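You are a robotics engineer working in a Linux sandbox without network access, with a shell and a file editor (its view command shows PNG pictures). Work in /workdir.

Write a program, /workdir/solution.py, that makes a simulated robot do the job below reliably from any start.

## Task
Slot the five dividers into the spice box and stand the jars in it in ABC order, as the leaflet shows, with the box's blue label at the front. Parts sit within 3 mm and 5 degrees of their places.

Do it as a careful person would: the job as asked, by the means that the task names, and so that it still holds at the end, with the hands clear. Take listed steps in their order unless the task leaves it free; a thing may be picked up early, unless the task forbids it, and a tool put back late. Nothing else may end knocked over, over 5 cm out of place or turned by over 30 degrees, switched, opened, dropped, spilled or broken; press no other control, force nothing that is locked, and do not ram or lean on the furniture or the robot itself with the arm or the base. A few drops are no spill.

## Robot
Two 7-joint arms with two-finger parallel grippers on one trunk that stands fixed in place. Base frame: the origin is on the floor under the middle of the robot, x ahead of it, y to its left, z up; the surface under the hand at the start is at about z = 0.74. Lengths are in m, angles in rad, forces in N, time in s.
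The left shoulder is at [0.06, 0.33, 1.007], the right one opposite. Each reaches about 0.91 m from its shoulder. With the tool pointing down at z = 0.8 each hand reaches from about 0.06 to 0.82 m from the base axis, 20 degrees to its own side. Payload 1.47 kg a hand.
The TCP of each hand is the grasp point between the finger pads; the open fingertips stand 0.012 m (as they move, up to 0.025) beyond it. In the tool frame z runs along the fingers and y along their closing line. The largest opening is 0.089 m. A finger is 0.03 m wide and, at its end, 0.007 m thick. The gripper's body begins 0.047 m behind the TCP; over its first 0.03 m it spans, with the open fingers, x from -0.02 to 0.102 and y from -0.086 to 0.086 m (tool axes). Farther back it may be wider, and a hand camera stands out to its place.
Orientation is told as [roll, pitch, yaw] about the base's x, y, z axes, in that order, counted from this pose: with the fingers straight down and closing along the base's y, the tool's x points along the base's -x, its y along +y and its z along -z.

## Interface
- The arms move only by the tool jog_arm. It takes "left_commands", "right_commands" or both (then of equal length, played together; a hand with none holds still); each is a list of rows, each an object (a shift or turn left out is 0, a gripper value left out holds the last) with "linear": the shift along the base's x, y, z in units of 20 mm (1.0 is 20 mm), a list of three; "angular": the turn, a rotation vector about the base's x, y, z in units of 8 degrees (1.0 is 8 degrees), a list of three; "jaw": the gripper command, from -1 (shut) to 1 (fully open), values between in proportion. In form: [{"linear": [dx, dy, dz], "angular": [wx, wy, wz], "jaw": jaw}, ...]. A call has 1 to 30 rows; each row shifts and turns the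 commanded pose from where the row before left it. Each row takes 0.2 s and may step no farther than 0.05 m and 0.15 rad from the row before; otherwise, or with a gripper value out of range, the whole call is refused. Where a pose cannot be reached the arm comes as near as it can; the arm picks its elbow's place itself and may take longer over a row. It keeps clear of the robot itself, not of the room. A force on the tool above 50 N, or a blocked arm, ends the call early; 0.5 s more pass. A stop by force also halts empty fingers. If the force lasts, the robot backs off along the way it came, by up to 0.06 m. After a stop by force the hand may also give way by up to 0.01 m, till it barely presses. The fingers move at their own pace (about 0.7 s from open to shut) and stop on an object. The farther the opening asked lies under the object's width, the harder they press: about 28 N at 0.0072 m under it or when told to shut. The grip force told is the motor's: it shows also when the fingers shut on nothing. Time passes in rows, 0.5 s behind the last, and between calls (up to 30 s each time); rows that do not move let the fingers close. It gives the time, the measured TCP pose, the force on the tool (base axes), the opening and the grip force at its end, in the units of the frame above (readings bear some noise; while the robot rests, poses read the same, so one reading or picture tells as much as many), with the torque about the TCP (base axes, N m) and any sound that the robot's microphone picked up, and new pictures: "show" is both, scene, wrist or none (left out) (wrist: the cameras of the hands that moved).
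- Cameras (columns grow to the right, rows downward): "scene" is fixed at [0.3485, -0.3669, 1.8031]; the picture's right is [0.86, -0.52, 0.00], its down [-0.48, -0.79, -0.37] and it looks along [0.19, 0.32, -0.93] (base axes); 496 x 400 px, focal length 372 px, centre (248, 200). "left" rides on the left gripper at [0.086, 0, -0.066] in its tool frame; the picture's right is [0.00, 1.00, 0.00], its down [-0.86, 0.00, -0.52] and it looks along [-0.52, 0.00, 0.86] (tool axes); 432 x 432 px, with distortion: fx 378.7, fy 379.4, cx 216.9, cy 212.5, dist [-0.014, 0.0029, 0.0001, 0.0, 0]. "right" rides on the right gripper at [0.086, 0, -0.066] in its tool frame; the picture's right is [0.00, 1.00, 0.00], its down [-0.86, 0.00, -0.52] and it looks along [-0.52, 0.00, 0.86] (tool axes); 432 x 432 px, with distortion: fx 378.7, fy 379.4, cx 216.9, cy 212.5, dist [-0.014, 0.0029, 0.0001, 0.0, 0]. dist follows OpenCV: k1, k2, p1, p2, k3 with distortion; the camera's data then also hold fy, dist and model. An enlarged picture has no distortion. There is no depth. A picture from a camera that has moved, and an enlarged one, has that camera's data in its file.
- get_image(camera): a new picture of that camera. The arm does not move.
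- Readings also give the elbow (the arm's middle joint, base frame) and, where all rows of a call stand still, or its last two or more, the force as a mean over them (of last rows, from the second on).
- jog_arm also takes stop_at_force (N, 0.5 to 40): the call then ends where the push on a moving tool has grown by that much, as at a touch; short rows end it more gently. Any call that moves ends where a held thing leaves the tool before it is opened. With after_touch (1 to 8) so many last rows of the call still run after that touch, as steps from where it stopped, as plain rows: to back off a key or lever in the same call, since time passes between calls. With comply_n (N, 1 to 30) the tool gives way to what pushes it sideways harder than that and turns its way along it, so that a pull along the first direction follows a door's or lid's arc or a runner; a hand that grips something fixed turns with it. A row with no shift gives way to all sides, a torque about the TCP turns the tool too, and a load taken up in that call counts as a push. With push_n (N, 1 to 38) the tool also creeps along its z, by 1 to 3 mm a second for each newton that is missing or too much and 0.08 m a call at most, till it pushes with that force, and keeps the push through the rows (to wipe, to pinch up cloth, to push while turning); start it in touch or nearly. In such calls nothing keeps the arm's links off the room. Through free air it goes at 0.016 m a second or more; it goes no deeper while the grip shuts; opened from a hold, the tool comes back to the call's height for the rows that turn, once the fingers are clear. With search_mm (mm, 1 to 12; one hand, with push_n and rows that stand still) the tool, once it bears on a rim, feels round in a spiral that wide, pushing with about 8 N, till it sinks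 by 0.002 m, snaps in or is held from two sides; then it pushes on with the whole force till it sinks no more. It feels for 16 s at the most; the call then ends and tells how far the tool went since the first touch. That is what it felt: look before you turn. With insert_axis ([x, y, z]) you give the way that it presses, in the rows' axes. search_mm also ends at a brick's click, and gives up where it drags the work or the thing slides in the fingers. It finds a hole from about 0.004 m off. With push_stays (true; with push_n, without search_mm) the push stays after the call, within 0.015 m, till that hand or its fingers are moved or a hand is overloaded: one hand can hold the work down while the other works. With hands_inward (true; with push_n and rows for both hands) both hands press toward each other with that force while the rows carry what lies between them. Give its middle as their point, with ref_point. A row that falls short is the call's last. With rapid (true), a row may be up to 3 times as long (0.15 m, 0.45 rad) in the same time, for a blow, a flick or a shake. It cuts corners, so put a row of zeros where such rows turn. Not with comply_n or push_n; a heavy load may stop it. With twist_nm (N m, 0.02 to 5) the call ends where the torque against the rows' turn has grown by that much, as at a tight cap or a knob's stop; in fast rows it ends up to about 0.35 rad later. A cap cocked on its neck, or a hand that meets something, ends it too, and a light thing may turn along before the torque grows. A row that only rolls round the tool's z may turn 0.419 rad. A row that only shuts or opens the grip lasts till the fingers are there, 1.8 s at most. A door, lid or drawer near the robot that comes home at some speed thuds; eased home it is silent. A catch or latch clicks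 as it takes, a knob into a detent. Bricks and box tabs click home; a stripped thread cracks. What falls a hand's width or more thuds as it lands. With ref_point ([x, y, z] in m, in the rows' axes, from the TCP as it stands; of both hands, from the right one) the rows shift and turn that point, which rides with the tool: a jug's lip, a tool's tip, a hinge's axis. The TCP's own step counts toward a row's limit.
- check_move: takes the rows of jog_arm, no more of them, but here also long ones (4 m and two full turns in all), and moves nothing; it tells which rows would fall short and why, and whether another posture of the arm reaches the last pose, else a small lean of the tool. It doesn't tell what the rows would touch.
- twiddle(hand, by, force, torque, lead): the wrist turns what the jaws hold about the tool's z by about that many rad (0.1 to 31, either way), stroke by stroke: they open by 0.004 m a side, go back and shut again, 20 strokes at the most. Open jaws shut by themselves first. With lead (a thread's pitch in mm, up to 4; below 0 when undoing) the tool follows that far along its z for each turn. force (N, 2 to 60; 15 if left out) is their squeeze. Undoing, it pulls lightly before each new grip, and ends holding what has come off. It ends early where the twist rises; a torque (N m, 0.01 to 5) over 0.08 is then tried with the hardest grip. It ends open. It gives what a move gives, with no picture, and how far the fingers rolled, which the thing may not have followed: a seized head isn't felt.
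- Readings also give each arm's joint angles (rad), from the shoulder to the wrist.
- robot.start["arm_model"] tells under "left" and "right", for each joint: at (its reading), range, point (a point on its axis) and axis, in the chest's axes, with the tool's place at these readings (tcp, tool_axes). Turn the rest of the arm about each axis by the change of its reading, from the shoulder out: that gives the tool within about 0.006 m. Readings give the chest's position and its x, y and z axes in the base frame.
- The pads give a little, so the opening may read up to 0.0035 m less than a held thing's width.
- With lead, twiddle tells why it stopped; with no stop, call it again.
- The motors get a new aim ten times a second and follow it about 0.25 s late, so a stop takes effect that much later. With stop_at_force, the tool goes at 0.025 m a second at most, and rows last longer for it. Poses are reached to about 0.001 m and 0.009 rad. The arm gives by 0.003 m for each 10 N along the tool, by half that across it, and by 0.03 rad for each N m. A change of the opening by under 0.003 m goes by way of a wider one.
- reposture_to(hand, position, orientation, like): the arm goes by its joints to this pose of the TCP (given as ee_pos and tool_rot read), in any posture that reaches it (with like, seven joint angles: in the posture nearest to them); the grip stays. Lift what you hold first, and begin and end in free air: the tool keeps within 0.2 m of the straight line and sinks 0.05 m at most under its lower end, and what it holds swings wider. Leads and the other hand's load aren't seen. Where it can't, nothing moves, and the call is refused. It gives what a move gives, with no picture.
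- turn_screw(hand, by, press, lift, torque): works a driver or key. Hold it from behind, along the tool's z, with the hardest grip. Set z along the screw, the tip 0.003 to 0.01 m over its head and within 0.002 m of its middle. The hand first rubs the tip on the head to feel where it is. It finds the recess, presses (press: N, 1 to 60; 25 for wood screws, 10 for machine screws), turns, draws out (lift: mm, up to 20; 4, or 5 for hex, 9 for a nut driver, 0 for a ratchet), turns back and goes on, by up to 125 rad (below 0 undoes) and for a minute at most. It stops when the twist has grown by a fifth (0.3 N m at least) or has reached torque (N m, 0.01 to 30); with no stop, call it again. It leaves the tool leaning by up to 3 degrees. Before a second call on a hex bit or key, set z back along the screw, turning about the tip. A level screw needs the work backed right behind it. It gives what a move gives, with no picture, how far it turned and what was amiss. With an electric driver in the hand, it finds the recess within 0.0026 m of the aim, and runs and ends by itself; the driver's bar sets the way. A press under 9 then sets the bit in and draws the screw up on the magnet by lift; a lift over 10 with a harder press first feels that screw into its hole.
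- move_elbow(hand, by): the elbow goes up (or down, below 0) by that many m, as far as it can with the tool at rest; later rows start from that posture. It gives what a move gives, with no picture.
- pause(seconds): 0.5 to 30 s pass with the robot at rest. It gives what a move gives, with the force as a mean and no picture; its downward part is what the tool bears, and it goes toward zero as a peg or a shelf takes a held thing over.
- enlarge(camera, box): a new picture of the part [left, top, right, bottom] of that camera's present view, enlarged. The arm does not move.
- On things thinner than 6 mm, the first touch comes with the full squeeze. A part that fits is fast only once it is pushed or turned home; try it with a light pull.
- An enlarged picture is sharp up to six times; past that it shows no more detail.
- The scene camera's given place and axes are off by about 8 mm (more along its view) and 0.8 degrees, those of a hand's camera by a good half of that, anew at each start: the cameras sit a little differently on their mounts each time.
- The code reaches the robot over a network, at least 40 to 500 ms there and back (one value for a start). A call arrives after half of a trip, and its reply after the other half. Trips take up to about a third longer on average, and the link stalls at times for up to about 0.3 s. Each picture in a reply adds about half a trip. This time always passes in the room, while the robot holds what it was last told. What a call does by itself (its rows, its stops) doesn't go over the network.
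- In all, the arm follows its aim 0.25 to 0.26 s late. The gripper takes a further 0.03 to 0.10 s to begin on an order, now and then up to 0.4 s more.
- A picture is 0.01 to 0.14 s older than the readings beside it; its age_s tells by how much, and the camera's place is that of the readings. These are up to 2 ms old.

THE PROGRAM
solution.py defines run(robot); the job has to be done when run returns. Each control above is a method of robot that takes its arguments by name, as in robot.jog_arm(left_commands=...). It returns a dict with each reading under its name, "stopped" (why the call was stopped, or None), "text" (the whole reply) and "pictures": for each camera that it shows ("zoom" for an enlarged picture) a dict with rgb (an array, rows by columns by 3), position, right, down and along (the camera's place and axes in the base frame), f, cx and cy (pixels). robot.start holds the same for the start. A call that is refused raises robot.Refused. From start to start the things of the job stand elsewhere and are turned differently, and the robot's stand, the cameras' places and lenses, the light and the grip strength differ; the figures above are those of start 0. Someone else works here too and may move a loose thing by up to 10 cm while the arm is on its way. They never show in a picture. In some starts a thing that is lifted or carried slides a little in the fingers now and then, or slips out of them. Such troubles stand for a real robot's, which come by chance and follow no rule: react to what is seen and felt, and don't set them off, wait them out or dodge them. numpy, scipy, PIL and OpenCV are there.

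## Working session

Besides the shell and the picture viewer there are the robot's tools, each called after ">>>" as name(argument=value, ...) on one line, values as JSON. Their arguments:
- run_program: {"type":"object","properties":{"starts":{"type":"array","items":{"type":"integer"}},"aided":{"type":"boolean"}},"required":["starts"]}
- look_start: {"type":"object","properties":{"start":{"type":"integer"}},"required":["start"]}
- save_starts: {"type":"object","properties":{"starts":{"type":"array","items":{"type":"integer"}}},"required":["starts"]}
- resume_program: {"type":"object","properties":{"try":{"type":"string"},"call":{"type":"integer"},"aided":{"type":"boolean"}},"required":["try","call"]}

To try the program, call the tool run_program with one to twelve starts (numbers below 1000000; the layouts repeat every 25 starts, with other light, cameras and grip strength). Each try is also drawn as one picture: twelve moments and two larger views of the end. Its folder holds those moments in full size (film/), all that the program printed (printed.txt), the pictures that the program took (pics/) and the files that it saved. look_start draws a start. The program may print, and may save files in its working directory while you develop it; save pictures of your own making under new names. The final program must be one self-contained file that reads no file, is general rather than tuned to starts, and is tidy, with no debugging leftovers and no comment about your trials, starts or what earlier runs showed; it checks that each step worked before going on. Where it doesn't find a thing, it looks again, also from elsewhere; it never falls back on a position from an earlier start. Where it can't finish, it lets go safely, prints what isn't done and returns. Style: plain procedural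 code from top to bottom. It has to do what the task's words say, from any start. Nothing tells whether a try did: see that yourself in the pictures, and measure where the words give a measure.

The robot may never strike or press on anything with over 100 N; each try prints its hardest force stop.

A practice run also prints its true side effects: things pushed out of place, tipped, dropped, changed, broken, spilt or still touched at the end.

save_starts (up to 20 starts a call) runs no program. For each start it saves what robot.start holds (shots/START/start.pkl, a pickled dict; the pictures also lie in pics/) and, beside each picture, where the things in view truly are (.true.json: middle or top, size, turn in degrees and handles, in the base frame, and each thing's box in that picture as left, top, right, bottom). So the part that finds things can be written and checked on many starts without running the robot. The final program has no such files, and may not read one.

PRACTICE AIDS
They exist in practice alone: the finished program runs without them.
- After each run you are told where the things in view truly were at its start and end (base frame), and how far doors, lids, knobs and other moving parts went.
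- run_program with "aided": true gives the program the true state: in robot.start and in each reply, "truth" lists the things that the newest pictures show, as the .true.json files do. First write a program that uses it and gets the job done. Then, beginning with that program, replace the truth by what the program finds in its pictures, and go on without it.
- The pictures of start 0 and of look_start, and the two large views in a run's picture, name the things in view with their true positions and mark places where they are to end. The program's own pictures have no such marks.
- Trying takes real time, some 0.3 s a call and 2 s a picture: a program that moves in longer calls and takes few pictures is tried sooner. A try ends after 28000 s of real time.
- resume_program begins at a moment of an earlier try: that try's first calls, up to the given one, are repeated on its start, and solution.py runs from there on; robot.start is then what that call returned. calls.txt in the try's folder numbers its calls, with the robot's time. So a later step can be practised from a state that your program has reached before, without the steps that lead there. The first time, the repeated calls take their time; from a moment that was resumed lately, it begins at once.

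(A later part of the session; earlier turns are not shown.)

View /workdir/v/a.png

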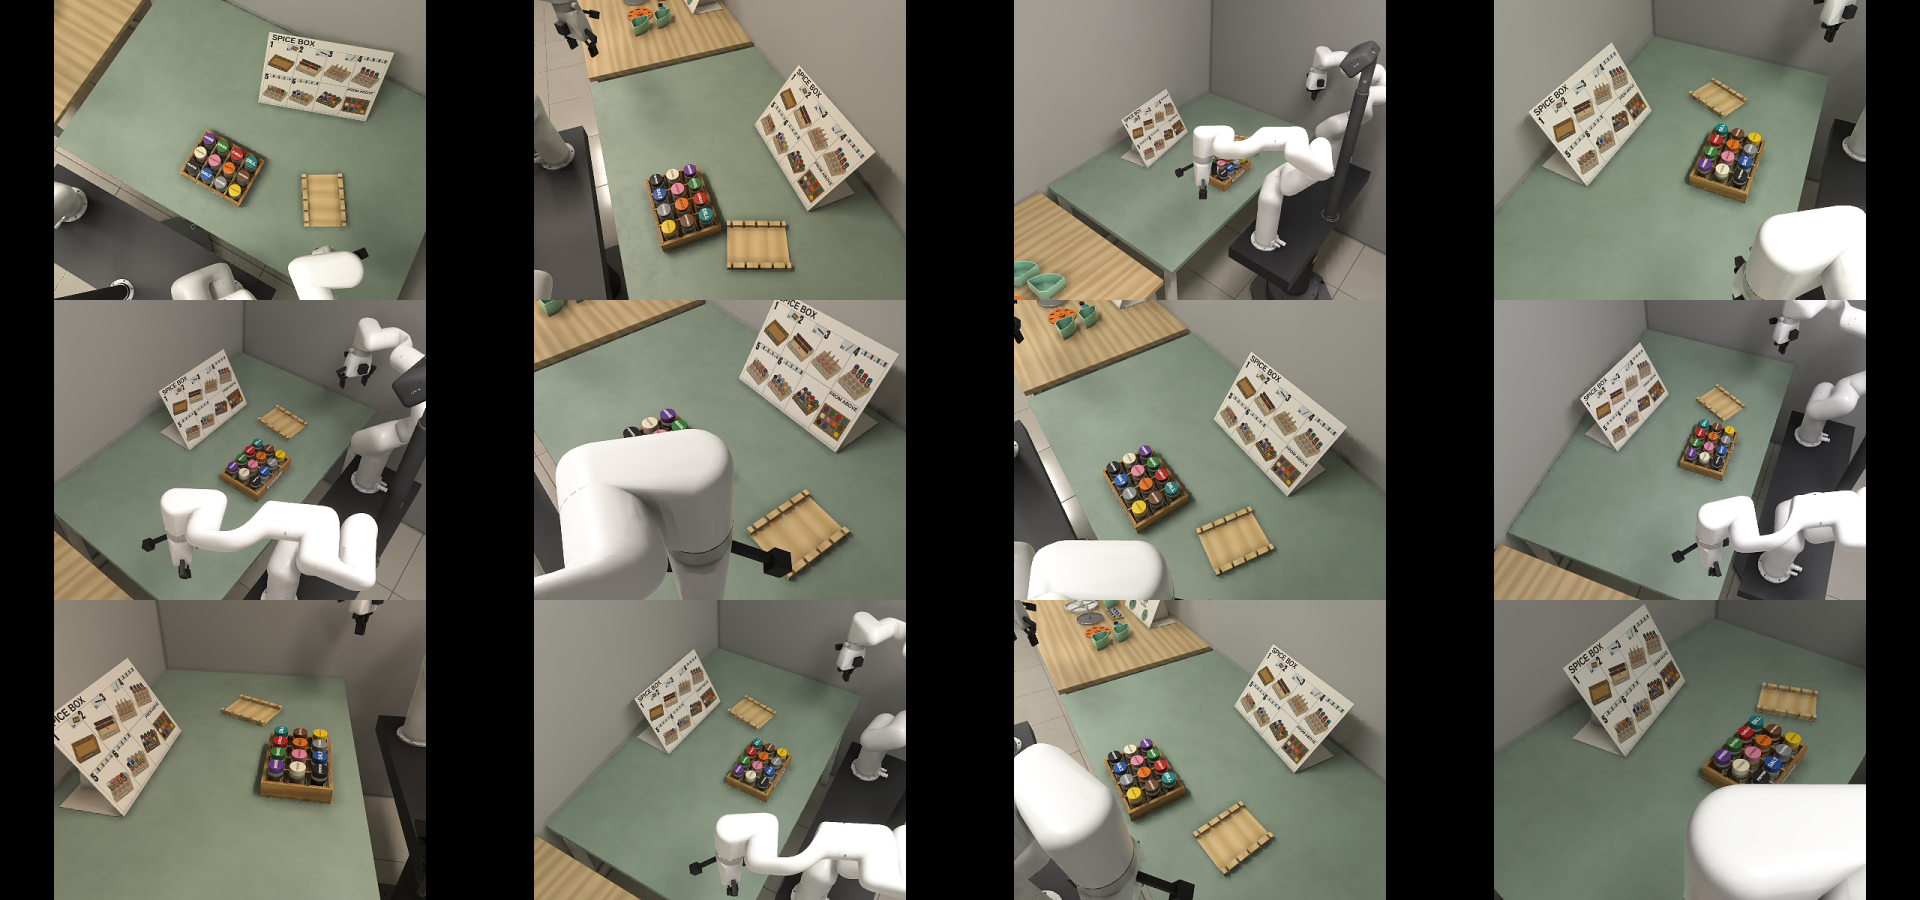

